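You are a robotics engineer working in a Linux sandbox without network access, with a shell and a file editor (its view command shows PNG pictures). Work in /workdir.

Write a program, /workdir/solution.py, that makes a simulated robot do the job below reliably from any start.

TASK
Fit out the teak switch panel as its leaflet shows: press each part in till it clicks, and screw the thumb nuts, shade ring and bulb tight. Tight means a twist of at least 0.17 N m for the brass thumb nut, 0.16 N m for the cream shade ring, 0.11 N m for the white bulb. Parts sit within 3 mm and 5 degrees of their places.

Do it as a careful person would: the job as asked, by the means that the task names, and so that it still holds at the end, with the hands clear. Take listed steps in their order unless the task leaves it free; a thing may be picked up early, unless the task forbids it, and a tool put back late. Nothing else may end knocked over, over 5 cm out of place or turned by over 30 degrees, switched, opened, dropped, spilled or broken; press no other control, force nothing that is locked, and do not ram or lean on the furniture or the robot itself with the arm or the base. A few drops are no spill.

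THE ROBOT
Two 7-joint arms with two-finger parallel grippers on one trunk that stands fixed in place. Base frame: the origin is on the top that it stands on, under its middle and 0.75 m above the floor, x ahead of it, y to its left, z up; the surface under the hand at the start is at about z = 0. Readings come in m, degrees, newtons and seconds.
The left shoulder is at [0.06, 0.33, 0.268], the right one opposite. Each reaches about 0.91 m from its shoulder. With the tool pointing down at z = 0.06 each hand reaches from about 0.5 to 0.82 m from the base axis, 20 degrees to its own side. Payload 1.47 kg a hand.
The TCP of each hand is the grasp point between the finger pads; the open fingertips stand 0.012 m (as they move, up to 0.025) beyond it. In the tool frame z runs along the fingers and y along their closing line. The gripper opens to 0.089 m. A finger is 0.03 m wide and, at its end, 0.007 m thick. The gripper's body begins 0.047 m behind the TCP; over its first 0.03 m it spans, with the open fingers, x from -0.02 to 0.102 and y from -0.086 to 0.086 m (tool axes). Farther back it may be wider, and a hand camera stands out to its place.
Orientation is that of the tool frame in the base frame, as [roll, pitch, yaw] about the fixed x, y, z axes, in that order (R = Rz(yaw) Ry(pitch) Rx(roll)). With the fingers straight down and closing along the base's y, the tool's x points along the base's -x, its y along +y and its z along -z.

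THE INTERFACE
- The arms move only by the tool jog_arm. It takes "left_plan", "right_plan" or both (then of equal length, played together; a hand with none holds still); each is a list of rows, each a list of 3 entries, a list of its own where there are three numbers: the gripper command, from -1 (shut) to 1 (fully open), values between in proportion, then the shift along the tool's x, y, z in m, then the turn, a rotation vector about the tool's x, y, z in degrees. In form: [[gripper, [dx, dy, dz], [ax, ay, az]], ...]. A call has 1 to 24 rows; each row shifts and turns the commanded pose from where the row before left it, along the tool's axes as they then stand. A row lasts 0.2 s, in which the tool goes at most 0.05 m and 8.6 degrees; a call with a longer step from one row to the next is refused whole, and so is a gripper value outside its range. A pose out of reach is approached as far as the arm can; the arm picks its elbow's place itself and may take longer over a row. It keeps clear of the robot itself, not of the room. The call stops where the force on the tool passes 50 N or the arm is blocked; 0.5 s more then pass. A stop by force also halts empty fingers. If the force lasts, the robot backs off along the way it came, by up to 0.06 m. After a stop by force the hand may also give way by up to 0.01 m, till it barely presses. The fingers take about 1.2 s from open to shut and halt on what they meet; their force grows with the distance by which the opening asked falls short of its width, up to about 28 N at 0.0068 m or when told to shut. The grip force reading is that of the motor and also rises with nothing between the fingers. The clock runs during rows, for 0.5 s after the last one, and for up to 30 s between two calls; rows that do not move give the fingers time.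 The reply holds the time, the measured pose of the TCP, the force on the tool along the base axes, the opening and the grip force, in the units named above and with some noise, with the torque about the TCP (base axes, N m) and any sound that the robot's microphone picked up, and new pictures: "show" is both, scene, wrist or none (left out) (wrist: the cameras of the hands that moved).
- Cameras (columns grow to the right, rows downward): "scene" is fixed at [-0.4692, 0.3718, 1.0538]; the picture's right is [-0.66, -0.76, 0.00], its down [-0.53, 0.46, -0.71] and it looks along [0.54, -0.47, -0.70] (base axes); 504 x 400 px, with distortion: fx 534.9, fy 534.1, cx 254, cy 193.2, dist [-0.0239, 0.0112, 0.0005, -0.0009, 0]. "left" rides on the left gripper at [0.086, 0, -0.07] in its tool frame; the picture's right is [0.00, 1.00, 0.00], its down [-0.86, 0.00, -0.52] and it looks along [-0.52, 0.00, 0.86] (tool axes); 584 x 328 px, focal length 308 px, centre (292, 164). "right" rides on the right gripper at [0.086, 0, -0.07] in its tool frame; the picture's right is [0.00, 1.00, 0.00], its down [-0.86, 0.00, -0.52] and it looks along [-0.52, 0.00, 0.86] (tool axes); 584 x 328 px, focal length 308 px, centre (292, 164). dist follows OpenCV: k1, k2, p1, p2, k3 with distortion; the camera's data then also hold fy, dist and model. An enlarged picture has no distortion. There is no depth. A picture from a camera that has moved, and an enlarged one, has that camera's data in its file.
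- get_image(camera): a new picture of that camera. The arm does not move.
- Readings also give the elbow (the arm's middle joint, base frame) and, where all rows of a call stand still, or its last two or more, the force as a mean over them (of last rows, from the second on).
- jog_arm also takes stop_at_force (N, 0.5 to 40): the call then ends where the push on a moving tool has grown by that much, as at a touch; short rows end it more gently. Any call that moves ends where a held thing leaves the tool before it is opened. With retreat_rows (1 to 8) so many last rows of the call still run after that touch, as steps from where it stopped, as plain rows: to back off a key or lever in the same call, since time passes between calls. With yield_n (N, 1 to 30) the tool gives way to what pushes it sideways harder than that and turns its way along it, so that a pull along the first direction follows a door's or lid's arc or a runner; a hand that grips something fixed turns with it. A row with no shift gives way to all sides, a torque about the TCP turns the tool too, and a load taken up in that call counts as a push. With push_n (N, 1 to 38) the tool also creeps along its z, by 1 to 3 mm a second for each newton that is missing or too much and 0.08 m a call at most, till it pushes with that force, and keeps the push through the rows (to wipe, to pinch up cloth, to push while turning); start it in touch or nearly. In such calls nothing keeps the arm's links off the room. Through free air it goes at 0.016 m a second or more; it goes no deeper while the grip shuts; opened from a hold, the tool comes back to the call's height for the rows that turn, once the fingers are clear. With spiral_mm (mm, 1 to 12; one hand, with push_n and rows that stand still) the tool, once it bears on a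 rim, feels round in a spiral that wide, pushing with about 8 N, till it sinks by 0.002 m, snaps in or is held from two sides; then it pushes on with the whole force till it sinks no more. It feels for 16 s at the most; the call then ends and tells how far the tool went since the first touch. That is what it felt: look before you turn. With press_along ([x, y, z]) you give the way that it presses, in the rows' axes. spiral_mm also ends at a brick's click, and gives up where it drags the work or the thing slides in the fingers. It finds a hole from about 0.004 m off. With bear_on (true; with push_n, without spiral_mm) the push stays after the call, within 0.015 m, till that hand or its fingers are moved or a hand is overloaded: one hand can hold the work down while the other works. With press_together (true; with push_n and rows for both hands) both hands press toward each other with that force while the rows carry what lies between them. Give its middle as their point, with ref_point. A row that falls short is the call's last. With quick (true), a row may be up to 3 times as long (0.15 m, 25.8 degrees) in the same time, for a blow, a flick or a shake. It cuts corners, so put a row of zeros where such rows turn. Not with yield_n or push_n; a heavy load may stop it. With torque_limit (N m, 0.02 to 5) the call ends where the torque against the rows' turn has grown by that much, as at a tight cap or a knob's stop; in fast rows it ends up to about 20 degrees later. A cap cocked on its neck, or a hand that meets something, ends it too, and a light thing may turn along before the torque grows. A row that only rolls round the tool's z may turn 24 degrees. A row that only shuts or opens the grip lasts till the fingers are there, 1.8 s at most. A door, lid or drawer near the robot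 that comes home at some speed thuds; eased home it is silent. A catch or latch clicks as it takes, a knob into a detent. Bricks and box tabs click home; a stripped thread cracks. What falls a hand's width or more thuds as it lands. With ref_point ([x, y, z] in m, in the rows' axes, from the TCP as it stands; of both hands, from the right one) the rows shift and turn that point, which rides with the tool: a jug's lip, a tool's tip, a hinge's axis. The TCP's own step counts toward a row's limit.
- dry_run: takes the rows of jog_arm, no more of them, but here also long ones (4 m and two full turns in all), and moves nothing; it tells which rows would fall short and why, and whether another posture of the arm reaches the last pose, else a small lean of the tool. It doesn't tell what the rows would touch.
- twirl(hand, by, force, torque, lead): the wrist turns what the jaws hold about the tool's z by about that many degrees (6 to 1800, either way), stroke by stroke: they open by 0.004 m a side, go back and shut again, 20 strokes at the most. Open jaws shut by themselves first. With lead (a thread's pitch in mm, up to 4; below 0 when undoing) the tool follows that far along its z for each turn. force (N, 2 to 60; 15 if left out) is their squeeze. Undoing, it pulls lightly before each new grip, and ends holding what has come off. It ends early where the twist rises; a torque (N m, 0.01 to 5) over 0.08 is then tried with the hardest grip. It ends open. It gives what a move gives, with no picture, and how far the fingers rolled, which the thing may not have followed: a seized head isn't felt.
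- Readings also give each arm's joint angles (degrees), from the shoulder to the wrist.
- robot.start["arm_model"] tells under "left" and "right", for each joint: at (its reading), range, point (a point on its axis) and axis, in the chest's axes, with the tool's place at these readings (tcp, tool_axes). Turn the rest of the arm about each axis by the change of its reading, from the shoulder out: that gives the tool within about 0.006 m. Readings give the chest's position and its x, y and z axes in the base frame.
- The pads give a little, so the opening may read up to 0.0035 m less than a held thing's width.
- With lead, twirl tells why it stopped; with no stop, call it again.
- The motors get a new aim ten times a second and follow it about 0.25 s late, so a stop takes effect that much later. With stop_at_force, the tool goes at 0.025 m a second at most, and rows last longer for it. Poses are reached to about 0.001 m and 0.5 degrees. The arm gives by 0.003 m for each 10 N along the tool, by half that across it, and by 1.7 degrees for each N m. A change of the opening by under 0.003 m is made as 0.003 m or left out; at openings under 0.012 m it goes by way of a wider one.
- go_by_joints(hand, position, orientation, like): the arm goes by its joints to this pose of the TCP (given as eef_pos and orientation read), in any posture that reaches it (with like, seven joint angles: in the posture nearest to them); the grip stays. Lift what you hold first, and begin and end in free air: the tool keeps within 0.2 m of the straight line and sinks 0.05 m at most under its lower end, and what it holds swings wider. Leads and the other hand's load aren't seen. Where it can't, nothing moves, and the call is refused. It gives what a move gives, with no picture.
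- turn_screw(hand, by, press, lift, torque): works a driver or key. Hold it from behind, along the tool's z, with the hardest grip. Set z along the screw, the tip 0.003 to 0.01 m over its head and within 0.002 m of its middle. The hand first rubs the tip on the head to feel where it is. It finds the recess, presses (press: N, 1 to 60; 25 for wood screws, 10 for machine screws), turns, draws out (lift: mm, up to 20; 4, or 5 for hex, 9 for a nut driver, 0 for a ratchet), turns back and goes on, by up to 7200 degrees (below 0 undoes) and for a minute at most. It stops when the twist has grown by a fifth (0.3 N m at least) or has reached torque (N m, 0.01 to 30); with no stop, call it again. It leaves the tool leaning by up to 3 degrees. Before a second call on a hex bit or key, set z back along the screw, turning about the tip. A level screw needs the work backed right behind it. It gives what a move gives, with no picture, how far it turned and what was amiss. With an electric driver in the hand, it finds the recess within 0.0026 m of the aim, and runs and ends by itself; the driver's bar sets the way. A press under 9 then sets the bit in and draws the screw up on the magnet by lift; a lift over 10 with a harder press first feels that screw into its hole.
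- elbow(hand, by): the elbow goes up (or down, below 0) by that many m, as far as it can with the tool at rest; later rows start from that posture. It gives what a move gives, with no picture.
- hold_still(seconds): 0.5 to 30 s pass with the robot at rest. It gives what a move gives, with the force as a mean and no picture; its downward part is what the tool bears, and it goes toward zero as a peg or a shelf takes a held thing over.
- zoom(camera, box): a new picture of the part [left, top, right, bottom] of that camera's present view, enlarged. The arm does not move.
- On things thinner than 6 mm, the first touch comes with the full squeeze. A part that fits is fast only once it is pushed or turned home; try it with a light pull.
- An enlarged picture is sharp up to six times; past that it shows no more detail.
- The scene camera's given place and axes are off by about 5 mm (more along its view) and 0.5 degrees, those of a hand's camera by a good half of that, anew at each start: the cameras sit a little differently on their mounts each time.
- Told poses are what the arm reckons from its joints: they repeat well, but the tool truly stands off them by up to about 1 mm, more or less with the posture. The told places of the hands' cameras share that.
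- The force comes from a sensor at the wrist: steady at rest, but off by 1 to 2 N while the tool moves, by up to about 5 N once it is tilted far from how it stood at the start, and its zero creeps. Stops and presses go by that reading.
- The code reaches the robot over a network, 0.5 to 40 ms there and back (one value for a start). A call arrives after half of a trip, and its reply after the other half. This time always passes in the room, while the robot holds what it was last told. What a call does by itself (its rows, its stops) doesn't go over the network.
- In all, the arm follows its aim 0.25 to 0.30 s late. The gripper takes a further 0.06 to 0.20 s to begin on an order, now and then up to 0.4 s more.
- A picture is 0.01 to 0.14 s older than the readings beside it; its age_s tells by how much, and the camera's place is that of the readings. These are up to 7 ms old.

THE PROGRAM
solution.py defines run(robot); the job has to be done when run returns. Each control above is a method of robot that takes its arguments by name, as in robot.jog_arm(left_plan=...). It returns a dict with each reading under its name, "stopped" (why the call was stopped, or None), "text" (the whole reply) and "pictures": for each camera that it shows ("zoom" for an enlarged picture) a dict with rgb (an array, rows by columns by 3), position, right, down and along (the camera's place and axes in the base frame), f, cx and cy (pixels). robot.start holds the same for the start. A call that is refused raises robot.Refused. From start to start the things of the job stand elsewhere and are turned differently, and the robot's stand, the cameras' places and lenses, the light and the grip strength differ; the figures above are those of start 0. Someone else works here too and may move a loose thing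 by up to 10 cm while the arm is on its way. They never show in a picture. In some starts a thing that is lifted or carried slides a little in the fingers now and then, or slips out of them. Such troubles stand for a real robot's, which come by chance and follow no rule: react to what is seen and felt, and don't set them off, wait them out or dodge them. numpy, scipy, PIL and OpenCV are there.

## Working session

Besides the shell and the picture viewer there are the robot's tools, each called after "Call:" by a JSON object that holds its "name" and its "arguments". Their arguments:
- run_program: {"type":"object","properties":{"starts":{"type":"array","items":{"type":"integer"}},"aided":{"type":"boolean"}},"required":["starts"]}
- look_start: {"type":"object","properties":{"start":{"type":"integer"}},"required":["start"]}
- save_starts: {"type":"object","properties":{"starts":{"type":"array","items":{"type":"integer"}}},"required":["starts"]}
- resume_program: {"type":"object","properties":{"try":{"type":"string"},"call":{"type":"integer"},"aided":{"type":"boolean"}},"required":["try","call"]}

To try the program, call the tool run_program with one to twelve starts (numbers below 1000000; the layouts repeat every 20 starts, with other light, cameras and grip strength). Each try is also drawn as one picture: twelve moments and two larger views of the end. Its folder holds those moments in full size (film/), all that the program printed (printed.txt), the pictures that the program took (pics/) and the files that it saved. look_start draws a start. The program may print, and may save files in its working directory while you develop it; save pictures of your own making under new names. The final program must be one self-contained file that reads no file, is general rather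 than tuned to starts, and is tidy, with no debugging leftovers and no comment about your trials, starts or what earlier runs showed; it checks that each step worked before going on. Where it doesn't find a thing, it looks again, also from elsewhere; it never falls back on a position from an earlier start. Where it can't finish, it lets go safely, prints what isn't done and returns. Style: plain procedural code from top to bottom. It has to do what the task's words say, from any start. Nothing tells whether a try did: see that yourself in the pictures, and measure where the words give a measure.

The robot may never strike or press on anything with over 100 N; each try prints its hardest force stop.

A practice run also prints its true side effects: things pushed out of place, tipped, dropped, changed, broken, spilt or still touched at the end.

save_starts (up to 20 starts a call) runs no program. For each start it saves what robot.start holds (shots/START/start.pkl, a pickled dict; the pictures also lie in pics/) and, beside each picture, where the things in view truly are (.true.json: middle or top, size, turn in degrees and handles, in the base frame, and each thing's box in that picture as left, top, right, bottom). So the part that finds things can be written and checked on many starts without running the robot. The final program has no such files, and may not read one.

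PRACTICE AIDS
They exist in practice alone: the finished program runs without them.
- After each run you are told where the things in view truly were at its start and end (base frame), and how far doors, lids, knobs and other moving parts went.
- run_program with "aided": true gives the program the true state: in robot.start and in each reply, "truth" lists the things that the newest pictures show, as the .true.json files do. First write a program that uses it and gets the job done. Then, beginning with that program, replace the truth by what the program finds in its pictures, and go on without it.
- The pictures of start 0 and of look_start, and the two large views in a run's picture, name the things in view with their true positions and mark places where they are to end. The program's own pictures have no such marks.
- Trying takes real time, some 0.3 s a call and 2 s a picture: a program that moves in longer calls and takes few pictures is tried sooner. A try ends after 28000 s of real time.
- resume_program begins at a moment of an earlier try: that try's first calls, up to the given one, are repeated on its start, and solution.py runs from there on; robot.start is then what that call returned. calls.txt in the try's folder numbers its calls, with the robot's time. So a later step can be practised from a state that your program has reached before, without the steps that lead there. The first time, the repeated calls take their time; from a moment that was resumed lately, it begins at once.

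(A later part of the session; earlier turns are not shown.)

```bash
cd /workdir/dev; cat l0.py; cat head.txt
```

```text
from d0 import *

# ---------------------------------------------------------------- looking round

PICTURE = [0, 0, 584, 328]
SURVEY = {"left": (0.04, 0.27, 0.50), "right": (-0.17, -0.40, -0.62, -0.84)}


def snap(hand):
    """A view from a hand's camera. It is taken as an enlargement, which has no distortion."""
    hold(hand, 1)
    state["aim"][hand] = tool_pose(hand)
    reply = state["robot"].zoom(camera=hand, box=PICTURE)
    view = make_view(reply["pictures"]["zoom"], hand, tool_pose(hand), finger_gap(hand))
    keep_shot(reply, view)  # DEV
    return view


def aimed(hand, place, distance, bearing, tilt, aside=0):
    """The tool's pose at which the hand's camera sees a place from that far, so many degrees off its middle."""
    tool = turn("z", bearing) @ turn("y", tilt) @ turn("x", 180)
    return shift(*(place - carried(tool @ state["mount"][hand] @ turn("y", aside), [0, 0, distance]))) @ tool


def look_poses(place, distance, hands):
    """Poses from which a hand has a free view down on a place, best first."""
    obstacles = surroundings()
    patch = place + np.vstack([circle(35, 0)[::4], [[0, 0, 0]]])
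    tall = [(shape, pose) for shape, pose in obstacles if shape["high"][2] > 0.2]

    def hindrance(option):
        if clearance(carried(option["tool"], np.vstack(gripper_points(WIDEST, WIDEST))), obstacles, 0.02) < 0.015:
            return np.inf
        eye = (option["tool"] @ state["mount"][option["hand"]])[:3, 3]
        hidden = np.any([hidden_by(shape, pose, eye, patch, 0) for shape, pose in tall], 0)
        return 8 * hidden.mean() + crowding(option["hand"], option["tool"], WIDEST, WIDEST, obstacles)

    options = []
    for hand, bearing, tilt, aside, more in itertools.product(hands, range(0, 360, 20), (0, 15, 31, -15, -27), (0, -22, 22),
                                                              (0, 0.05)):
        tool = aimed(hand, place, distance + more, bearing, STRAIGHT_DOWN + tilt, aside)
        options.append({"hand": hand, "tool": tool, "cost": (tilt / 20) ** 2 + (aside / 15) ** 2 + 30 * more
                        + 1.2 * (hand != state["busy"]) + apart(tool, state["aim"][hand])[1] / 300})
    return cheapest_first(options, lambda option: strain_at(option["hand"], option["tool"]), hindrance)


def view_from(hand, tool, lowest=0.0):
    """Takes a hand to a pose and gives its view from there; None if it can't get there."""
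    use(hand)
    if not travel(hand, tool, lowest=lowest):
        log("NO VIEW")  # DEV
        return None
    if not state["held"] and finger_gap(hand) < WIDEST - 0.003:
        set_fingers(hand, WIDEST)
    return snap(hand)


def view_of(place, distance):
    hands = [state["held"]["hand"]] if state["held"] else HANDS
    for option in itertools.islice(look_poses(place, distance, hands), 0, 24, 3):
        view = view_from(option["hand"], option["tool"])
        if view:
            return view
    raise Setback("no hand can look there")


def survey_views():
    """Views straight down on all of the table."""
    views = []
    for hand, stops in SURVEY.items():
        for y in stops:
            views.append(view_from(hand, aimed(hand, np.array([0.31, y, 0]), 0.4, -90, STRAIGHT_DOWN), 0.25))
    return [view for view in views if view]


def fit_mount(hand, views):
    """Finds how a hand's camera really sits, from views of the board from several sides. Tells whether they agree."""
    board, told = the("board"), state["mount"][hand]
    posed = free_pose(BOARD, board["pose"], (8, 8, 0, 0, 0, 1.5))

    def mount(amounts):
        return told @ step_pose(amounts[:6] * np.repeat([0.003, np.radians(0.3)], 3))

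    def arrange(amounts):
        return [view["camera"] @ inverse(view["tool"] @ mount(amounts)) @ posed(amounts[6:]) for view in views]

    amounts, share = fit_edges([(BOARD, view, view["robot"]) for view in views], arrange, 9,
                               (9, 8, 7, 6, 5, 4, 3, 2, 1.5, 1.5, 1, 1))
    log("MOUNT", hand, len(views), amounts.round(2), round(share, 2))  # DEV
    if share < 0.35:
        return False
    state["mount"][hand], board["pose"] = mount(amounts), posed(amounts[6:])
    return True


def calibrate(hand, overviews):
    """Looks at the board from several sides, so that this hand's camera can guide parts into it."""
    board = the("board")["pose"]
    along = np.clip(carried(inverse(board), SHOULDER[hand])[0], -0.09, 0.09)
    tools = []
    for option in look_poses(carried(board, [along, 0, BOARD_TOP * MM]), 0.21, [hand]):
        if option["cost"] > 7 or len(tools) == 4:
            break
        if all(apart(option["tool"], other)[1] > 65 for other in tools):
            tools.append(option["tool"])
    if len(tools) < 3:
        return
    views = [view_from(hand, tool, 0.2) for tool in sorted(tools, key=lambda tool: posture_at(hand, tool)["joints"][6])]
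    views = [view for view in views if view]
    if len(views) >= 3 and fit_mount(hand, views + [view for view in overviews if view["hand"] == hand]):
        state["calibrated"].append(hand)
        for view in overviews:
            view["camera"] = view["tool"] @ state["mount"][view["hand"]]


def explained(views):
    """The table's cells that known things hide in any of the views."""
    return np.any([from_above(view, sum(silhouette(view, *item) for item in surroundings())) for view in views], 0)


def take_stock(views, zone):
    """Replaces what is known of the loose things in a zone of the table by what these views show."""
    def inside(thing):
        return zone[footprint(thing)].mean() > 0.5 if footprint(thing).any() else False

    bare = seen_as("table", views)
    forget([thing for thing in loose_parts() if inside(thing)])
    doubtful = [thing for thing in state["things"] if thing["kind"] == "clutter" and inside(thing)]
    forget(doubtful)
    find_parts(views, zone)
    clear = bare | grown(explained(views), 2)
    state["things"] += [thing for thing in doubtful if clear[footprint(thing)].mean() < 0.6]
    state["bare"] |= bare


def mark_clutter(views):
    """Adds what is neither table nor a known thing as a thing to keep clear of; a wide one may also be tall."""
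    seen = np.any([from_above(view, view["open"]) for view in views], 0)
    unknown = seen & state["top"] & ~state["bare"] & ~grown(explained(views), 3)
    for places in patches(grown(grown(unknown, -1), 1), 0.00012):
        height = 0.16 if len(places) * CELL ** 2 > 0.002 else 0.03
        state["things"].append(clutter(np.vstack([places, places + height * UP]), "clutter"))


def survey():
    """Finds the table's edge, the stands, the board and all that lies about, and calibrates the cameras."""
    views = survey_views()
    if not views:
        raise Setback("the table can't be looked at")
    state["bare"] = seen_as("table", views)
    state["top"] = table_top(state["bare"])
    stands = find_stands(seen_as("white", views) & ~state["bare"] & state["top"])
    board = find_flat("board", views)
    if not board:
        raise Setback("the board isn't to be seen")
    state["things"] = [dict(board, seat=np.eye(4))] + stands
    for hand in HANDS[::-1]:
        calibrate(hand, views)
    if not state["calibrated"]:
        raise Setback("no camera could be calibrated")
    state["things"] += [thing for thing in (find_flat("rack", views), find_flat("cover strip", views)) if thing]
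    take_stock(views, work_zone())
    mark_clutter(views)


def work_zone():
    return state["top"] & (np.abs(CELLS[..., 1] - the("board")["pose"][1, 3]) < 0.66)


def look_at(place, distance=0.22):
    """Takes a fresh look at what lies round a place. Returns the view."""
    view = view_of(place, distance)
    for thing in state["things"]:
        if thing["kind"] in ("rack", "cover strip") and "seat" not in thing and shows(view, thing, 20):
            seen = rated(thing["kind"], thing["pose"], [view], [~view["open"]], (6, 4, 3, 2, 1.5, 1))
            thing.update(seen if seen["sure"] > 0.3 else {"sure": 0.0})
    take_stock([view], near_cells(place, 0.42 * distance) & grown(from_above(view, view["open"]), -3) & state["top"]
               | near_cells(place, 0.04))
    return view


def board_fit(view, pose, reaches):
    """The share of their edges seen, and the pose, at which the board and what sits on it best match a view."""
    fixed = [thing for thing in state["things"] if "seat" in thing]
    posed = free_pose(BOARD, pose, (5, 5, 0, 0, 0, 1))
    hiding = view["robot"] + [(thing["shape"], pose @ thing["seat"]) for thing in fixed]
    hiding += [(thing["shape"], thing["pose"]) for thing in loose_parts()]
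    if state["held"]:
        hiding.append((dict(state["held"]["thing"]["shape"], halo=MM), view["tool"] @ inverse(state["held"]["hold"])))
    amounts, share = fit_edges([(thing["shape"], view, hiding) for thing in fixed],
                               lambda amounts: [posed(amounts) @ thing["seat"] for thing in fixed], 3, reaches)
    return share, posed(amounts)


def follow_board(view):
    """Follows the board, which slides at a light push, to where a view shows it. Tells whether it is seen."""
    before = pose = the("board")["pose"]
    for _ in range(3):
        starts = [pose] + [shift(*0.0065 * turn("z", angle)[:2, 0]) @ pose for angle in range(0, 360, 60)]
        fits = [board_fit(view, start, (7, 5, 4, 3, 2, 1.5)) for start in starts]
        share, pose = board_fit(view, max(fits, key=lambda fit: fit[0] - 5 * apart(fit[1], before)[0])[1], (2, 1.5, 1, 1))
        if apart(pose, starts[0])[0] < 0.002:
            break
    log("BOARD", ((pose - before)[:2, 3] * 1000).round(2), round(apart(pose, before)[1], 2), round(share, 2), [round(float(f[0]), 2) for f in fits])  # DEV
    if share > 0.3:
        move_board(pose)
    return share > 0.3


def move_board(pose):
    for thing in state["things"]:
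        if "seat" in thing:
            thing["pose"] = pose @ thing["seat"]


def fit_held(view):
    """Finds how the held part really sits between the fingers. Returns the share of its edges seen."""
    held = state["held"]
    shape, pose = held["thing"]["shape"], view["tool"] @ inverse(held["hold"])
    spread = (3, 0.7, 1.5, 2 if held["thing"]["kind"] == "bulb" else 0, 2.5, 0)
    fits = []
    for along, deeper, pitch in itertools.product((0, -5, 5, -10, 10), (0, 5, -5, 10), (0, -14, 14, -28, 28)):
        slid = view["tool"] @ shift(along * MM, 0, deeper * MM + 0.01) @ turn("y", pitch) @ shift(z=-0.01)
        fits.append(fit_shape(shape, slid @ inverse(held["hold"]), [view], spread, surroundings()[3:],
                              (6, 5, 4, 3, 2, 1.5, 1, 1), view["tool"]))
        if fits[0][1] > (0.66 if "plug" in KINDS[held["thing"]["kind"]] else 0.5):
            break
    middle = shift(*shape["middle"])
    best, share = max(fits, key=lambda fit: fit[1] - np.dot(apart(fit[0] @ middle, pose @ middle), (20, 0.004)))
    step = pose_step(inverse(view["tool"]) @ best @ shift(*shape["middle"]) @ inverse(inverse(view["tool"]) @ pose @ shift(*shape["middle"])))  # DEV
    log("HELD", held["thing"]["kind"], (carried(inverse(view["tool"]) @ best, shape["middle"]) - carried(inverse(held["hold"]), shape["middle"])).round(5) * 1000, np.degrees(step[3:]).round(1), round(share, 2), len(fits))  # DEV
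    held["hold"] = inverse(best) @ view["tool"]
    return share
"""Fits out the teak switch panel as its leaflet shows.

The hands' cameras survey the table and are calibrated on the board. Then each part in the leaflet's order is found
again from near, gripped, lined up over its seat by sight, and pressed in till it clicks or screwed on till it is tight.
After any setback the part is looked for afresh and tried another way.
"""
```

```bash
cd /workdir/dev; cat d0.py
```

```text
from v0 import *

# ---------------------------------------------------------------- finding things

PAD = 170
COARSE_HEIGHT = 0.38


def coloured(view, colour):
    if colour not in view:
        view[colour] = (cv2.inRange(view["tints"], *COLOURS[colour]) > 0) & view["open"]
    return view[colour]


def coarse_maps(view, colour):
    """Nine maps (0 to 100, with a blank rim) at the scale of a picture from COARSE_HEIGHT: how clear an edge is across
    each of eight directions, and where the colour lies. Returns them with the factor by which the view was shrunk."""
    factor = min(1.0, view["camera"][2, 3] * 308 / view["f"] / COARSE_HEIGHT)

    def shrunk(layer):
        return cv2.resize(layer.astype(np.float32), None, fx=factor, fy=factor, interpolation=cv2.INTER_AREA)

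    def rimmed(layer):
        return np.pad(100 * cv2.GaussianBlur(np.where(shrunk(view["open"]) > 0.9, layer, 0.3), (0, 0), 1), PAD,
                      constant_values=30).astype(np.int16)

    if "edges" not in view:
        dx, dy = (cv2.Sobel(shrunk(view["tones"]), cv2.CV_32F, *order) / 8 for order in ((1, 0), (0, 1)))
        slopes = [np.sum((dx * np.cos(a) + dy * np.sin(a)) ** 2, 2) for a in np.arange(8) * np.pi / 8]
        view["edges"] = [rimmed(slopes[k] / (slopes[k] + 2 * slopes[k - 4] + 36)) for k in range(8)]
    if ("coarse", colour) not in view:
        view["coarse", colour] = rimmed(shrunk(coloured(view, colour)))
    return view["edges"] + [view["coarse", colour]], factor


def slide_shape(kind, pose, view, span):
    """Slides a shape by up to span pixels to where edges and colour match best. Returns the match and the pose."""
    shape = kind["shape"]
    maps, factor = coarse_maps(view, kind["colour"])
    middle = carried(pose, shape["middle"])
    size = shape["radius"] * scale_at(view, middle)
    points, directions = seen_edges(shape, pose, view, spacing=max(3 / factor, size / 8))
    if len(points) < 8:
        return 0.0, pose
    pixels, across = edge_pixels(view, pose, points[:200], directions[:200])
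    ways = np.round(np.arctan2(across[:, 1], across[:, 0]) / (np.pi / 8)).astype(int) % 8
    inner = pixels[::3] + 0.15 * (pixels_of(view, middle) - pixels[::3])
    spots = np.round((np.vstack([pixels, inner]) + 0.5) * factor - 0.5).astype(int) + PAD
    span = int(span * factor)
    stride = 1 + span // 40
    total = sum(maps[way][v - span:v + span + 1:stride, u - span:u + span + 1:stride]
                for way, (u, v) in zip([*ways, *[8] * len(inner)], spots))
    row, column = np.unravel_index(total.argmax(), total.shape)
    place = places_of(view, pixels_of(view, middle) + (np.array([column, row]) * stride - span) / factor, middle[2])
    return total.max() / len(spots) / 100, shift(*(place - middle)) @ pose


def scale_at(view, place):
    """Pixels to a metre at this place."""
    return view["f"] / max(carried(inverse(view["camera"]), place)[2], 0.01)


def shows(view, thing, margin=0):
    pixel = pixels_of(view, middle_of(thing))
    return in_picture(view, pixel, margin) and view["open"][int(pixel[1]), int(pixel[0])]


def is_deck(thing):
    """Whether parts may lie on this thing; on the board they are looked for only once one has gone astray."""
    return "deck" in KINDS.get(thing["kind"], {}) and ("seat" not in thing or bool(state["lost"]))


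def lies_over(thing, place):
    return np.all(np.abs(carried(inverse(thing["pose"]), place)[:2]) < thing["shape"]["high"][:2])


def covered(view, things, margin):
    """Which pixels show the robot or these things; of a thing to stand on, only its holes and what rises from it."""
    mask = np.zeros(view["open"].shape, np.uint8)
    for thing in things:
        shape = thing["shape"]
        if is_deck(thing):
            holes = {"bodies": [{"points": outline} for outline in shape["marks"]]}
            mask |= grown(silhouette(view, shape, thing["pose"]), 6) & coloured(view, KINDS[thing["kind"]]["colour"])
            mask |= grown(silhouette(view, holes, thing["pose"]), 2) & coloured(view, "dark")
            shape = {"bodies": shape["bodies"][1:]}
        mask |= silhouette(view, shape, thing["pose"])
    return grown(mask, margin) | ~view["open"]


def likeness(thing, views, taken):
    """How well a thing's colour fills its outline in the views and stays within it (0 to 1)."""
    kind = KINDS[thing["kind"]]
    counts = np.zeros(6)
    for view, hidden in zip(views, taken):
        outline = silhouette(view, thing["shape"], thing["pose"])
        left, top, width, height = cv2.boundingRect(outline)
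        box = np.s_[max(top - 6, 0):top + height + 6, max(left - 6, 0):left + width + 6]
        outline, free, own = outline[box], ~hidden[box], coloured(view, kind["colour"])[box]
        inner, rim = grown(outline, -1) & free, grown(outline, 5) & ~grown(outline, 1) & free
        counts += [np.count_nonzero(mask) for mask in (inner, inner & own, rim, rim & own,
                   inner & coloured(view, "blue")[box], inner & ~own & coloured(view, "table")[box])]
    inner, filled, rim, spilt, blue, bare = counts
    dotted = thing["kind"] == "fuse carrier" and thing["pose"][2, 2] > 0.9
    dots = 1 if (blue > 0.015 * inner) == dotted else 0.6
    solid = kind.get("solid", 0.8)
    gaps = 1 - min(1, 2.5 * bare / (inner + 1)) * (solid > 0.65)
    return min(1, filled / (inner + 1) / solid) * (1 - spilt / (rim + 1)) * gaps * dots


def deck_under(place):
    """The height of what there is to stand on at this place."""
    return max((thing["pose"][2, 3] + KINDS[thing["kind"]]["deck"] * MM
                for thing in state["things"] if is_deck(thing) and lies_over(thing, place)), default=0.0)


def guesses_at(name, view, pixel, span):
    """Poses of a kind of thing near a pixel, a few for each way it can lie; the best matching come first."""
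    shape = KINDS[name]["shape"]
    found = []
    for rest, headings in RESTS[name] + (FALLEN if name == "cover strip" and name in state["lost"] else []):
        height = carried(rest, shape["middle"])[2]
        deck = 0 if "deck" in KINDS[name] else deck_under(places_of(view, pixel, height + 0.01))
        spot = shift(*places_of(view, pixel, height + deck)[:2], deck)
        slid = sorted((slide_shape(KINDS[name], spot @ turn("z", angle) @ rest, view, span) for angle in headings),
                      key=lambda guess: -guess[0])
        found += slid[:2 if found else 4]
    found.sort(key=lambda guess: -guess[0])
    return [pose for match, pose in found if match > max(0.25, 0.75 * found[0][0])]


def rated(name, pose, views, taken, reaches=(3, 2, 1.5, 1)):
    """A thing of this kind fitted to the views from this pose on, with how sure that is. One with a row of like windows
    is also tried a window further either way."""
    kind, things = KINDS[name], []
    usual = abs(pose[2, 2] - RESTS[name][0][0][2, 2]) < 0.3 and abs(pose[2, 0]) < 0.5
    spread = (6, 6, 6, 5, 5, 8) if name == "cover strip" and pose[2, 3] > MM else (6, 6, 0, 0, 0, 8)
    for along in kind.get("repeats", [0]):
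        fitted, share = fit_shape(kind["shape"], pose @ shift(along * MM), views, spread, reaches=reaches)
        thing = {"kind": name, "shape": kind["shape"], "pose": fitted, "share": share}
        things.append(dict(thing, sure=share * likeness(thing, views, taken) * (1 if usual else 0.85)))
    return max(things, key=lambda thing: thing["sure"])


def blurred(mask, pixels):
    size = 2 * int(1.2 * pixels) + 1
    return cv2.blur(cv2.blur(mask.astype(np.float32), (size, size)), (size, size))


def summit(heights):
    """The pixel with the greatest value, and that value."""
    _, most, _, pixel = cv2.minMaxLoc(heights)
    return np.array(pixel, float), most


def disc(view, pixel, radius):
    return cv2.circle(np.zeros(view["open"].shape, np.uint8), (int(pixel[0]), int(pixel[1])), int(radius), 1, -1) > 0


def find_flat(name, views):
    """The board, the rack or the strip, from views that look straight down; None if it isn't there."""
    kind = KINDS[name]
    found = []
    for view in views:
        own = [other for other in views if other["hand"] == view["hand"]]
        radius = kind["shape"]["radius"] * view["f"] / view["camera"][2, 3]
        mass = blurred(coloured(view, kind["colour"]), 0.45 * radius)
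        for _ in range(2):
            pixel, most = summit(mass)
            mass[disc(view, pixel, 1.2 * radius)] = 0
            pixel = np.clip(pixel, view["centre"] - [150, 20], view["centre"] + [150, 20])
            for pose in guesses_at(name, view, pixel, 150)[:6] if most > 0.3 * kind["solid"] else []:
                found.append(rated(name, pose, own, [~other["open"] for other in own], (5, 4, 3, 3, 2, 1.5, 1, 1)))
    best = max(found, key=lambda thing: thing["sure"], default=None)
    return best if best and best["sure"] > 0.35 else None


def identify(pixel, views, taken):
    """What part lies round a pixel of the first view, with the other likely guesses; None if it is like no part."""
    view = views[0]
    scale = scale_at(view, places_of(view, pixel, 0.02))
    guesses = []
    for name in PARTS:
        kind = KINDS[name]
        radius = kind["shape"]["radius"] * scale
        mass = blurred(coloured(view, kind["colour"]) & ~taken[0], 0.45 * radius)
        peak, most = summit(mass * disc(view, pixel, 0.8 * radius))
        for pose in guesses_at(name, view, peak, int(0.9 * radius)) if most > 0.3 * kind.get("solid", 1) else []:
            guess = rated(name, pose, views, taken)
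            possible = name in state["lost"] or not lies_over(the("board"), middle_of(guess))
            if possible and silhouette(view, kind["shape"], guess["pose"])[disc(view, pixel, 3)].any():
                guesses.append(guess)
    guesses.sort(key=lambda guess: -guess["sure"])
    if not guesses or guesses[0]["sure"] < 0.25:
        return None
    return dict(guesses[0], guesses=[guess for guess in guesses if guess["sure"] > 0.6 * guesses[0]["sure"]])


def find_parts(views, zone):
    """Adds to the known things the parts that these views from above show in a zone of the table's cells."""
    taken = [covered(view, state["things"], 3) for view in views]
    left, merits = [], []
    for view, hidden in zip(views, taken):
        rows, columns = np.indices(hidden.shape)
        places = places_of(view, np.dstack([columns, rows]), 0.0)
        cells = (places[..., 1::-1] - CELLS[0, 0, 1::-1]) / CELL
        inside = cv2.remap(zone.astype(np.uint8), cells.astype(np.float32), None, cv2.INTER_NEAREST) > 0
        left.append(np.any([coloured(view, KINDS[name]["colour"]) for name in PARTS], 0) & inside & ~hidden)
        room = cv2.distanceTransform(np.pad(view["open"], 1).astype(np.uint8), cv2.DIST_L2, 3)[1:-1, 1:-1]
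        steep = view["camera"][2, 3] / np.linalg.norm(places - view["camera"][:3, 3], axis=2)
        merits.append((np.minimum(room + 10, 45) * steep).astype(np.float32))
    for _ in range(120):
        masses = [blurred(mask, 0.005 * view["f"] / view["camera"][2, 3]) for view, mask in zip(views, left)]
        peaks = [summit(np.where(mass > 0.5, mass * merit, 0)) for mass, merit in zip(masses, merits)]
        first = int(np.argmax([most for _, most in peaks]))
        pixel, most = peaks[first]
        if most == 0:
            break
        place = places_of(views[first], pixel, 0.015)
        own = [first] + [k for k, view in enumerate(views) if k != first and view["hand"] == views[first]["hand"]
                         and in_picture(view, pixels_of(view, place))]
        thing = identify(pixel, [views[k] for k in own], [taken[k] for k in own])
        log("SPOT", place, thing and (thing["kind"], round(thing["sure"], 2)))  # DEV
        if thing and all(np.linalg.norm(middle_of(thing) - middle_of(other)) > 0.017 for other in loose_parts()):
            state["things"].append(thing)
        for k, view in enumerate(views):
            left[k] &= ~disc(view, pixels_of(view, place), 0.012 * scale_at(view, place))
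            if thing:
                outline = silhouette(view, thing["shape"], thing["pose"])
                left[k] &= ~grown(outline, 4)
                taken[k] |= grown(outline, 1)


# ---------------------------------------------------------------- a map of the table

CELL = 0.003
CELLS = np.stack(np.meshgrid(np.arange(-0.03, 0.66, CELL), np.arange(-1.1, 0.8, CELL), [0.0], indexing="ij"), -1)[:, :, 0]


def from_above(view, mask):
    """A mask of a view, laid on the cells of the table's plane."""
    return cv2.remap(mask.astype(np.uint8), pixels_of(view, CELLS).astype(np.float32), None, cv2.INTER_NEAREST) > 0


def seen_as(colour, views):
    return np.any([from_above(view, coloured(view, colour)) for view in views], 0)


def patches(mask, least):
    """The cell places of each connected patch of at least that area (m2)."""
    _, labels = cv2.connectedComponents(mask.astype(np.uint8))
    return [CELLS[labels == k] for k in np.flatnonzero(np.bincount(labels.ravel()) * CELL ** 2 > least) if k > 0]


def clutter(points, name):
    return {"kind": name, "shape": make_shape([points]), "pose": np.eye(4)}


def table_top(bare):
    """The cells that belong to the table: it ends to the right where no more wood is seen."""
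    wooden = np.convolve(bare.mean(0) > 0.2, np.ones(25), "same") > 24.5
    return np.broadcast_to(np.arange(len(wooden)) >= wooden.argmax() - 12, bare.shape)


def find_stands(sheets):
    """The leaflets on their sloping stands: wide white patches that rise from the far side of the table."""
    stands = []
    for places in patches(grown(grown(sheets & (CELLS[..., 0] > 0.35), 2), -2), 0.006):
        rows, counts = np.unique(places[:, 0], return_counts=True)
        front = rows[np.argmax(counts > 0.5 * np.percentile(counts, 70))] - CELL
        low, high = places[places[:, 0] > front + 0.12, 1].min(initial=9), places[places[:, 0] > front + 0.12, 1].max(initial=-9)
        if high - low > 0.03:
            stands.append(clutter(np.array([[front + x, y, z] for y in (low, high)
                                            for x, z in ((0, 0), (0, 0.01), (0.145, 0.26), (0.25, 0))]), "stand"))
    return stands


def footprint(thing):
    """The table's cells under a thing."""
    corners = (carried(thing["pose"], thing["shape"]["points"])[:, 1::-1] - CELLS[0, 0, 1::-1]) / CELL
    return cv2.fillConvexPoly(np.zeros(CELLS.shape[:2], np.uint8), cv2.convexHull(corners.round().astype(np.int32)), 1) > 0


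def near_cells(place, radius):
    return np.linalg.norm(CELLS[..., :2] - place[:2], axis=2) < radius


def free_spots(thing, towards):
    """Places on bare table, well apart, where a part could be set down, each with a cost."""
    free = state["bare"] & state["top"] & (CELLS[..., 0] > 0.1) & (CELLS[..., 0] < 0.56)
    free = grown(grown(free, 1), -1)
    for other in state["things"]:
        free &= ~footprint(other) if other is not thing else True
    room = cv2.distanceTransform(np.pad(free, 1).astype(np.uint8), cv2.DIST_L2, 3)[1:-1, 1:-1] * CELL
    room -= thing["shape"]["radius"]
    awkward = np.min([np.abs(np.linalg.norm(CELLS[..., :2] - SHOULDER[hand][:2], axis=2) - 0.36) for hand in HANDS], 0)
    cost = 3 * np.exp(-room / 0.025) + (awkward / 0.15) ** 2 + 2 * np.linalg.norm(CELLS[..., :2] - towards[:2], axis=2)
    cost[(room < 0.008) | near_cells(middle_of(thing), 0.03)] = np.inf
    spots = []
    while len(spots) < 12 and np.isfinite(cost.min()):
        cell = np.unravel_index(cost.argmin(), cost.shape)
        spots.append((CELLS[cell], cost[cell]))
        cost[near_cells(CELLS[cell], 0.08)] = np.inf
    return spots
```

```bash
cd /workdir/dev; cat r0.py; cat p0.py
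```

```text
from g1 import *

# ---------------------------------------------------------------- moving the arms

HANDS = ("left", "right")
WIDEST = 0.0887
SHOULDER = {"left": np.array([0.06, 0.33, 0.268]), "right": np.array([0.06, -0.33, 0.268])}
state = {"aim": {}, "grip": {}, "mount": {}, "table tint": {}, "things": [], "held": None,
         "lost": set(), "busy": "right", "calibrated": [], "clicks": 0, "misses": 0}


class Setback(Exception):
    """Something didn't go as meant; the step is tried again from a fresh look."""


def tool_pose(hand):
    reading = state["reading"]
    pose = shift(*reading[hand + "_eef_pos"])
    pose[:3, :3] = Rotation.from_euler("xyz", reading[hand + "_orientation"], degrees=True).as_matrix()
    return pose


def joint_angles(hand):
    return np.array(state["reading"][hand + "_joint angles"])


def finger_gap(hand):
    return state["reading"][hand + "_finger_gap"]


def tip_reach(gap):
    """How far the fingertips stand beyond the TCP at this opening."""
    return np.sqrt(0.055 ** 2 - (0.0355 - (WIDEST - gap) / 2) ** 2) - 0.030


def raised(pose, height):
    return shift(z=height) @ pose


def call(control, **arguments):
    """Runs a control that gives readings, and keeps them."""
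    state["reading"] = getattr(state["robot"], control)(**arguments)
    state["clicks"] += any(line.startswith("heard") and ("snap" in line or "click" in line)
                           for line in state["reading"]["text"].splitlines())
    for hand in HANDS:
        distance, angle = apart(state["aim"][hand], tool_pose(hand))
        if distance > 0.002 or angle > 1.2:
            state["aim"][hand] = tool_pose(hand)
    trace(control, arguments)  # DEV
    return state["reading"]


def poses_between(start, poses, pace, swing):
    """Poses on the straight ways from pose to pose, at most pace (m) and swing (degrees) apart."""
    steps = []
    for goal in poses:
        step = pose_step(inverse(start) @ goal)
        count = int(np.ceil(max(1, np.linalg.norm(step[:3]) / pace, np.degrees(np.linalg.norm(step[3:])) / swing)))
        steps += [start @ step_pose(step * done / count) for done in range(1, count + 1)]
        start = goal
    return steps


def rows_through(hand, poses, pace, swing):
    steps = [state["aim"][hand]] + poses_between(state["aim"][hand], poses, pace, swing)
    moves = [pose_step(inverse(start) @ goal) for start, goal in zip(steps, steps[1:])]
    return [[state["grip"][hand], move[:3].tolist(), np.degrees(move[3:]).tolist()] for move in moves]


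def still_rows(hand, count):
    return [[state["grip"][hand], [0.0, 0.0, 0.0], [0.0, 0.0, 0.0]]] * count


def play(hand, poses, pace, rest, **options):
    """Sends the rows that lead through the poses; tells whether they all ran and left the tool near the last."""
    steps = poses_between(state["aim"][hand], poses, pace, 8.4)
    while steps:
        leg, steps = steps[:21], steps[21:]
        rows = rows_through(hand, leg, 0.049, 8.5) + still_rows(hand, 0 if steps else rest)
        state["aim"][hand] = leg[-1]
        stopped = call("jog_arm", **{hand + "_plan": rows}, **options)["stopped"]
        distance, angle = apart(leg[-1], tool_pose(hand))
        if stopped or distance > 0.025 or angle > 10:
            state["aim"][hand] = tool_pose(hand)
            return False
    return True


def jog(hand, poses, pace=0.045, rest=1, **options):
    """Moves the tool through the poses and makes up for a small miss; tells whether it got to the last one."""
    if not play(hand, poses, pace, rest, **options):
        return False
    for again in (not options, not options, False):
        distance, angle = apart(poses[-1], tool_pose(hand))
        if not again or (distance < 0.002 and angle < 1.2) or "leant on" in state["reading"]["text"]:
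            break
        log("SETTLE", round(distance, 4), round(angle, 1))  # DEV
        hold(hand, 1)
        state["aim"][hand] = tool_pose(hand)
        if not play(hand, poses[-1:], 0.01, 1):
            return False
    return distance < 0.003 and angle < 2


def hold(hand, count=2, **options):
    reply = call("jog_arm", **{hand + "_plan": still_rows(hand, count)}, **options)
    if options:
        state["aim"][hand] = tool_pose(hand)
    return reply


def push(hand, force, count=6, **options):
    """Presses straight down with this force; the tool gives way sideways, so that nothing is wedged or dragged."""
    hold(hand, count, push_n=force, press_along=(-tool_pose(hand)[2, :3]).tolist(), **(options or {"yield_n": 1}))


def grip_command(opening):
    return float(np.clip(2 * opening / WIDEST - 1, -1, 1))


def set_fingers(hand, opening):
    state["grip"][hand] = grip_command(opening)
    return hold(hand, 1)


def rehearse(hand, poses):
    """What the robot says of taking the tool straight through these poses."""
    return state["robot"].dry_run(**{hand + "_plan": rows_through(hand, poses, 1.0, 170)})["text"]


def in_reach(hand, poses):
    answer = rehearse(hand, poses)  # DEV
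    if "fall short" in answer: log("   dry", len(poses), answer[:260])  # DEV
    return "fall short" not in answer  # DEV
    return "fall short" not in rehearse(hand, poses)


def attainable(hand, *poses):
    """Whether the arm has some posture, clear of the robot, for each of these poses."""
    return all("no clear posture" not in rehearse(hand, [pose]) for pose in poses)
from k1 import *

# ---------------------------------------------------------------- the parts (mm, z up from the foot)


def side_marks(width, places, breadth, low, high):
    """Outlines of the brass contacts on both long sides of a leg."""
    outlines = []
    for y in places:
        outline = np.array([[width / 2, y + dy * breadth / 2, z]
                            for dy, z in ((-1, low), (1, low), (1, high), (-1, high))]) * MM
        outlines += [outline, outline * [-1, -1, 1]]
    return outlines


def dome(radius, middle, height, angles):
    return [(radius * np.cos(a), middle + height * np.sin(a)) for a in np.radians(angles)]


def pins(radius, length):
    return [turned([(radius - 0.6, 0), (radius, 1), (radius, length)], x) for x in (-9.5, 9.5)]


def module_shape(top):
    return make_shape([block(20.2, 38.2, 0, 18, 1.5, (2, 0)), block(24, 46, 18, 30.2, 1.7, (1, 1)), top],
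                      side_marks(20.2, (-10.1, 10.1), 5.4, 7.5, 12.3))


BOARD_TOP = 33
SLOTS = [-117 + 29 * number for number in range(7)]
STUDS = (-143, 83)
NEAR_ROW, FAR_ROW = -45, 38
BOARD = make_shape(
    [block(330, 160, 0, BOARD_TOP, 4), turned([(27, BOARD_TOP), (27, 40.7), (23.5, 44.2)], 112, FAR_ROW),
     turned([(18, 44.2), (18, 66.5), (17, 67.5)], 112, FAR_ROW)]
    + [turned([(radius, low), (radius, high)], x, NEAR_ROW)
       for x in STUDS for radius, low, high in ((8, BOARD_TOP, 45.5), (2.8, 45.5, 68))],
    [oblong(21, 39, BOARD_TOP, x=x, y=NEAR_ROW) for x in SLOTS] + [oblong(39, 39, BOARD_TOP, x=134, y=NEAR_ROW)]
    + [oblong(47, 39, BOARD_TOP, x=x, y=FAR_ROW) for x in (-38, 26)]
    + [oblong(23, 45, BOARD_TOP, x=x, y=FAR_ROW) for x in (-135, -95)] + [circle(14.3, 67.5, 112, FAR_ROW)])
RACK = make_shape([block(170, 56, 0, 22, 3)],
                  [circle(13.7, 22, 58)] + [circle(3, 22, x + side) for x in (2, -60) for side in (-9.5, 9.5)])

# The least and the most by which a colour is lighter, warmer and greener than the table.
COLOURS = {"table": ((-0.8, -0.09, -0.03), (0.27, 0.09, 0.03)), "teak": ((-0.9, 0.15, -0.12), (0.2, 0.6, -0.02)),
           "oak": ((-0.6, 0.1, 0.0), (0.4, 0.6, 0.12)), "cream": ((0.12, -0.24, -0.02), (0.8, -0.05, 0.05)),
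           "white": ((-0.2, -2, -0.25), (2, -0.2, 0.03)), "grey": ((-0.7, -0.6, -0.09), (0.45, -0.2, 0.02)),
           "black": ((-4, -0.7, -0.11), (0.0, -0.16, 0.02)), "plain": ((-4, -0.7, -0.11), (2, -0.16, 0.02)),
           "brown": ((-2, -0.25, -0.22), (0.1, 0.55, -0.075)), "red": ((-2, 0, -1), (0.5, 2, -0.22)),
           "brass": ((-1.5, -0.3, 0.075), (1.5, 2, 0.6)), "green": ((-2, -0.9, 0.07), (1, -0.05, 1)),
           "blue": ((-1, -3, -0.5), (1, -0.62, 0.3)), "dark": ((-5, -2, -0.3), (-0.2, 2, 0.07))}


def side_grip(bearing, width, half, low, high, cost=0.0, middle=0):
    """Two opposite faces to hold a part by: how far apart, half their breadth, their lower and upper end, their middle."""
    return {"frame": turn("z", bearing), "width": width, "half": half, "low": low, "high": high, "cost": cost,
            "middle": middle, "deepest": low + 2}


def end_grip(length):
    """A hold on a plug that lies flat, between its pins and its head."""
    return dict(side_grip(0, length, 9, -3, 3, 3), frame=shift(z=length / 2 * MM) @ turn("x", 90), deepest=-99)


# "turns" is how many turns about z look alike (0: round), "entry" how far above its seat a part first touches (mm),
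# "solid" how much of its outline its colour fills, "rests" what it can lie on, and "deck" the height of a flat top.
# "thread" holds the pitch (mm), the twist to ask for (N m), the squeeze (N) and the thread's length (mm).
MODULE_GRIPS = [side_grip(0, 46, 11, 18, 30), side_grip(90, 24, 22, 18, 30)]
SWITCH = {"shape": module_shape(block(13, 23.6, 30.2, 44, 2, (0, 1), 1.2)), "turns": 2, "entry": 17.5,
          "grips": MODULE_GRIPS + [side_grip(90, 12.6, 10, 31, 44, 0.8), side_grip(0, 23, 5, 31, 44, 1.5)]}
SOCKET = {"shape": make_shape([block(45.5, 37.6, 0, 17.7, 1.5, (1.5, 0)), block(52, 46, 17.7, 30, 3)],
                              [circle(2.75, 30, x) for x in (-9.5, 9.5)] + [circle(2.4, 30.2, 0, y) for y in (-17, 17)]),
          "turns": 2, "rests": "foot flank side head", "entry": 17.5,
          "grips": [side_grip(0, 46, 23, 18, 30), side_grip(90, 52, 20, 18, 30)]}
KINDS = {
    "board": {"shape": BOARD, "colour": "teak", "turns": 1, "solid": 0.6, "deck": BOARD_TOP,
              "grips": [dict(side_grip(0, 36, 2, 46, 66), frame=shift(112 * MM, FAR_ROW * MM) @ turn("z", bearing))
                        for bearing in range(0, 180, 30)]},
    "rack": {"shape": RACK, "colour": "oak", "turns": 1, "solid": 0.5, "deck": 22},
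    "cover strip": {"shape": make_shape([block(250, 54, 0, 10, 4.4)],
                                        [oblong(16, 28, 10, x=29 * number) for number in range(-3, 4)]
                                        + [circle(3.1, 10, x) for x in (-113, 113)]),
                    "colour": "cream", "turns": 2, "solid": 0.6, "deck": 10, "entry": 23, "repeats": (0, -29, 29),
                    "grips": [side_grip(0, 54, 20, 0, 10, (x / 35) ** 2 + abs(x) / 100, x) for x in range(-100, 101, 25)]},
    "red module": dict(SWITCH, colour="red"),
    "white module": dict(SWITCH, colour="white"),
    "brown module": dict(SWITCH, colour="brown"),
    "bell module": {"shape": module_shape(turned([(6.3, 30.2), (6, 43), (5.2, 44)])), "colour": "black", "turns": 2,
                    "entry": 17.5, "grips": MODULE_GRIPS + [side_grip(bearing, 12.3, 2, 31, 44, 2) for bearing in (0, 90)]},
    "thumb nut": {"shape": make_shape([turned([(7.6, 0), (7.6, 6.5)]), turned([(11.3, 6.5), (11.3, 18.3)])],
                                      [circle(3.5, 18.3), circle(3.5, 0)[::-1]]),
                  "colour": "brass", "turns": 0, "rests": "foot side head", "entry": 12, "thread": (1.0, 0.24, 15, 6),
                  "grips": [side_grip(0, 23.7, 2, 6.5, 18)]},
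    "fuse carrier": {"shape": make_shape([block(22.3, 44.3, 0, 18, 1.5, (1.5, 0)), block(28, 52, 18, 29.5, 3.2, (1.2, 1.8)),
                                          block(15.8, 41.2, 29.5, 44.2, 4, (0, 1.5), 1)],
                                         side_marks(22.3, (-14, 14), 7, 4.5, 14)
                                         + [circle(4.6, 44.4, 0, y) for y in (-11, 11)]),
                     "colour": "white", "turns": 2, "entry": 17.5,
                     "grips": [side_grip(0, 52, 11, 18, 29), side_grip(90, 28, 23, 18, 29),
                               side_grip(90, 15.5, 17, 30, 44, 0.6), side_grip(0, 41, 5, 30, 44, 1)]},
    "white socket": dict(SOCKET, colour="white"),
    "brown socket": dict(SOCKET, colour="brown"),
    "shade ring": {"shape": make_shape([turned([(26.6, 0), (26.6, 16)])], [circle(19.6, 16), circle(19.6, 0)[::-1]]),
                   "colour": "cream", "turns": 0, "rests": "foot side", "solid": 0.3, "entry": 23,
                   "thread": (2.0, 0.23, 15, 3.5), "grips": [side_grip(0, 53.5, 2, 1, 16)]},
    "regulator": {"shape": make_shape([block(37.5, 37.5, 0, 18, 1.5, (1.5, 0)), block(46, 46, 18, 30, 3.4, (1, 1)),
                                       turned([(3, 30), (3, 41), (2, 42)])]),
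                  "colour": "grey", "turns": 4, "rests": "foot side", "entry": 17.5,
                  "grips": [side_grip(bearing, 46, 20, 18, 30) for bearing in (0, 90)]},
    "bulb": {"shape": make_shape([turned([(11.1, 0), (12.6, 2), (12.6, 21.5)]),
                                  turned([(13.5, 21.5), (15.8, 32.8), (18.8, 41.8)]),
                                  turned([(18.8, 41.8)] + dome(23.2, 54.4, 23.8, [-18, 0, 20, 40, 60, 80]))]),
             "colour": "white", "turns": 0, "rests": "foot side", "entry": 21, "thread": (3.0, 0.16, 12, 6),
             "grips": [side_grip(0, 45.8, 3, 46, 62)]},
    "knob": {"shape": make_shape([turned([(13.8, 0), (12.7, 19.6)])], [circle(9.2, 19.6), circle(3.2, 0)[::-1]]),
             "colour": "plain", "turns": 0, "rests": "foot side head", "solid": 0.7, "entry": 11,
             "grips": [side_grip(0, 28, 2, 2, 20)]},
    "charger": {"shape": make_shape(pins(1.9, 16.5) + [block(36, 22, 16.5, 60, 4, (1.5, 1.5))]), "colour": "black",
                "turns": 2, "rests": "side flank head", "entry": 16, "plug": True,
                "grips": [side_grip(90, 36, 9, 19, 58), side_grip(0, 22, 15, 19, 58), end_grip(60)]},
    "night light": {"shape": make_shape(pins(2.3, 15.6) + [block(36, 25.6, 15.6, 36, 5.6, (2.1, 2.6)),
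                                                           turned([(12.4, 36)] + dome(12.1, 50, 11.4, [0, 25, 50, 75]))]),
                    "colour": "green", "turns": 2, "rests": "foot side flank", "entry": 16, "plug": True,
                    "grips": [side_grip(90, 36, 9, 17, 34), side_grip(0, 26, 14, 17, 34), end_grip(62)]},
}

# The leaflet's steps: the parts of each, and where their feet sit on the board (x, y, z in mm).
ROW = ["red", "white", "white", "brown", "white", "brown", "bell"]
STEPS = [[(colour + " module", (x, NEAR_ROW, 15)) for colour, x in zip(ROW, SLOTS)],
         [("cover strip", (-30, NEAR_ROW, 46))],
         [("thumb nut", (x, NEAR_ROW, 56)) for x in STUDS],
         [("fuse carrier", (x, FAR_ROW, 15)) for x in (-135, -95)],
         [("white socket", (-38, FAR_ROW, 15.5)), ("brown socket", (26, FAR_ROW, 15.5))],
         [("shade ring", (112, FAR_ROW, 44.2)), ("regulator", (134, NEAR_ROW, 15))],
         [("bulb", (112, FAR_ROW, 46)), ("knob", (134, NEAR_ROW, 45.5))],
         [("charger", (-38, FAR_ROW, 29.5)), ("night light", (26, FAR_ROW, 29.5))]]


def rest_poses(name):
    """The ways a kind of thing can lie on a level face, the usual one first, each with the headings that tell it apart."""
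    kind = KINDS[name]
    shape, turns = kind["shape"], kind["turns"]
    if "deck" in kind:
        return [(np.eye(4), np.arange(0, 360 / turns, 3))]
    planes = ConvexHull(shape["points"]).equations
    ways = {"foot": np.eye(4), "side": turn("x", 90), "head": turn("x", 180), "flank": turn("y", 90)}
    rests = []
    for way in [ways[word] for word in kind.get("rests", "foot flank side").split()]:
        rate = planes[:, :3] @ -way[2, :3]
        face = planes[np.argmax(rate / -(planes[:, :3] @ shape["middle"] + planes[:, 3]))]
        pose = np.eye(4)
        pose[:3, :3] = Rotation.align_vectors([-UP], [way[:3, :3] @ face[:3]])[0].as_matrix() @ way[:3, :3]
        pose = shift(*-carried(pose, shape["middle"])[:2], -face[3]) @ pose
        level = abs(pose[2, 2]) > 0.99
        rests.append((pose, np.arange(0, (360 / turns if turns else 1) if level else 360, 12)))
    return rests


PARTS = [name for name in KINDS if "deck" not in KINDS[name]]
RESTS = {name: rest_poses(name) for name in KINDS}
# After a fall the strip may also lie on the board, or lean on it.
FALLEN = [(shift(z=height * MM) @ turn("y", pitch), np.arange(0, 180, 3)) for height in (18, 33, 46, 60)
          for pitch in (0, -7, 7, -14, 14, -22, 22) if height > 120 * np.sin(np.radians(abs(pitch)))]
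```

```bash
cd /workdir/runs; grep -H "the hel" 0[34]*/log.txt | grep -v "^03[0-5]" | sed -e 's/| .* g / g /' -e 's/ q .*STOP/ /' | cut -c1-170 | head -50; grep -l . 0[34]*/log.txt | grep -v "^03[0-5]" | wc -l
```

```text
036_start15/log.txt:  t366 jog l 321.7 -292.0 90.1  g 0.0536 0.0  ['stopped in row 3 (left hand): the held thing left the tool; the commanded pose is now the measured one
041_start104/log.txt:  t484 jog l 405.0 -41.8 75.4  g 0.017 1.7  ['stopped in row 3 (left hand): the held thing left the tool; the commanded pose is now the measured one'
041_start104/log.txt:  t1842 jog r 386.7 251.2 45.5  g 0.0 2.2  ['stopped in row 2 (right hand): the held thing left the tool; the commanded pose is now the measured one'
041_start104/log.txt:  t1842 jog r 386.6 250.6 45.0  g 0.0 22.1  ['stopped in row 1 (right hand): the held thing left the tool; the commanded pose is now the measured one
041_start118/log.txt:  t586 jog l 464.6 -368.9 42.6  g 0.0367 27.1  ['stopped in row 1 (left hand): the held thing left the tool; the commanded pose is now the measured o
042_start101/log.txt:  t305 jog l 427.4 263.8 150.0  g 0.0299 1.1  ['stopped in row 3 (left hand): the held thing left the tool; the commanded pose is now the measured on
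042_start101/log.txt:  t414 go_ l 154.9 -21.3 152.1  g 0.0067 1.7  ['heard: thud', 'stopped (left hand): the held thing left the tool; the commanded pose is now the measu
042_start107/log.txt:  t327 go_ l 269.0 -206.2 159.2  g 0.0141 1.2  ['stopped (left hand): the held thing left the tool; the commanded pose is now the measured one']
042_start108/log.txt:  t379 jog l 344.5 352.9 150.4  g 0.0185 1.2  ['stopped in row 3 (left hand): the held thing left the tool; the commanded pose is now the measured on
042_start108/log.txt:  t1466 go_ r 376.7 -187.3 152.8  g 0.0199 0.5  ['heard: thud', 'stopped (right hand): the held thing left the tool; the commanded pose is now the me
042_start108/log.txt:  t1807 jog l 138.1 -161.4 93.2  g 0.0252 1.2  ['stopped in row 3 (left hand): the held thing left the tool; the commanded pose is now the measured o
043_start134/log.txt:  t1441 jog r 352.0 -461.3 97.6  g 0.0332 1.1  ['stopped in row 3 (right hand): the held thing left the tool; the commanded pose is now the measured 
043_start135/log.txt:  t1512 jog r 297.6 -748.0 93.4  g 0.0172 1.3  ['stopped in row 3 (right hand): the held thing left the tool; the commanded pose is now the measured 
044_start141/log.txt:  t1292 jog r 125.5 -103.8 150.2  g 0.0328 1.6  ['stopped in row 3 (right hand): the held thing left the tool; the commanded pose is now the measured
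044_start141/log.txt:  t1455 jog r 369.9 271.5 85.5  g 0.0281 1.3  ['stopped in row 3 (right hand): the held thing left the tool; the commanded pose is now the measured o
044_start148/log.txt:  t1367 go_ r 372.1 -348.3 152.6  g 0.0132 1.3  ['stopped (right hand): the held thing left the tool; the commanded pose is now the measured one']
044_start151/log.txt:  t140 jog l 385.1 84.9 149.9  g 0.0315 1.1  ['stopped in row 3 (left hand): the held thing left the tool; the commanded pose is now the measured one
044_start151/log.txt:  t442 go_ r 195.9 -148.0 341.5  g 0.0 18.9  ['heard: thud', 'stopped (right hand): the held thing left the tool; the commanded pose is now the measu
044_start151/log.txt:  t665 jog l 393.2 -299.2 148.7  g 0.0435 0.0  ['heard: thud', 'stopped in row 3 (left hand): the held thing left the tool; the commanded pose is now
044_start151/log.txt:  t666 go_ l 393.3 -299.2 148.8  g 0.0 10.7  ['stopped (left hand): the held thing left the tool; the commanded pose is now the measured one']
044_start156/log.txt:  t1236 jog l 159.3 13.5 106.6  g 0.0 17.2  ['hardest press of base, trunk or arm so far: 51 N', 'stopped in row 3 (left hand): the held thing left t
045_start164/log.txt:  t1277 go_ r 348.3 -385.6 159.6  g 0.0167 1.7  ['heard: thud', 'stopped (right hand): the held thing left the tool; the commanded pose is now the me
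045_start164/log.txt:  t1380 jog r 349.2 -350.4 75.9  g 0.0319 1.8  ['stopped in row 3 (right hand): the held thing left the tool; the commanded pose is now the measured 
045_start164/log.txt:  t1542 go_ r 229.1 -157.2 151.1  g 0.0115 1.0  ['stopped (right hand): the held thing left the tool; the commanded pose is now the measured one']
045_start168/log.txt:  t2066 go_ r 501.5 -443.1 162.5  g 0.0 15.5  ['heard: thud', 'stopped (right hand): the held thing left the tool; the commanded pose is now the meas
045_start169/log.txt:  t448 jog r 432.5 -482.7 74.4  g 0.0408 1.5  ['stopped in row 3 (right hand): the held thing left the tool; the commanded pose is now the measured o
045_start169/log.txt:  t479 jog r 243.8 -517.5 124.5  g 0.0416 0.9  ['stopped in row 1 (right hand): the held thing left the tool; the commanded pose is now the measured 
045_start170/log.txt:  t241 go_ l 211.9 149.8 177.9  g 0.0088 1.4  ['heard: thud', 'stopped (left hand): the held thing left the tool; the commanded pose is now the measu
046_start169/log.txt:  t509 jog r 243.3 -516.7 101.5  g 0.0339 1.2  ['stopped in row 4 (right hand): the held thing left the tool; the commanded pose is now the measured 
64
```

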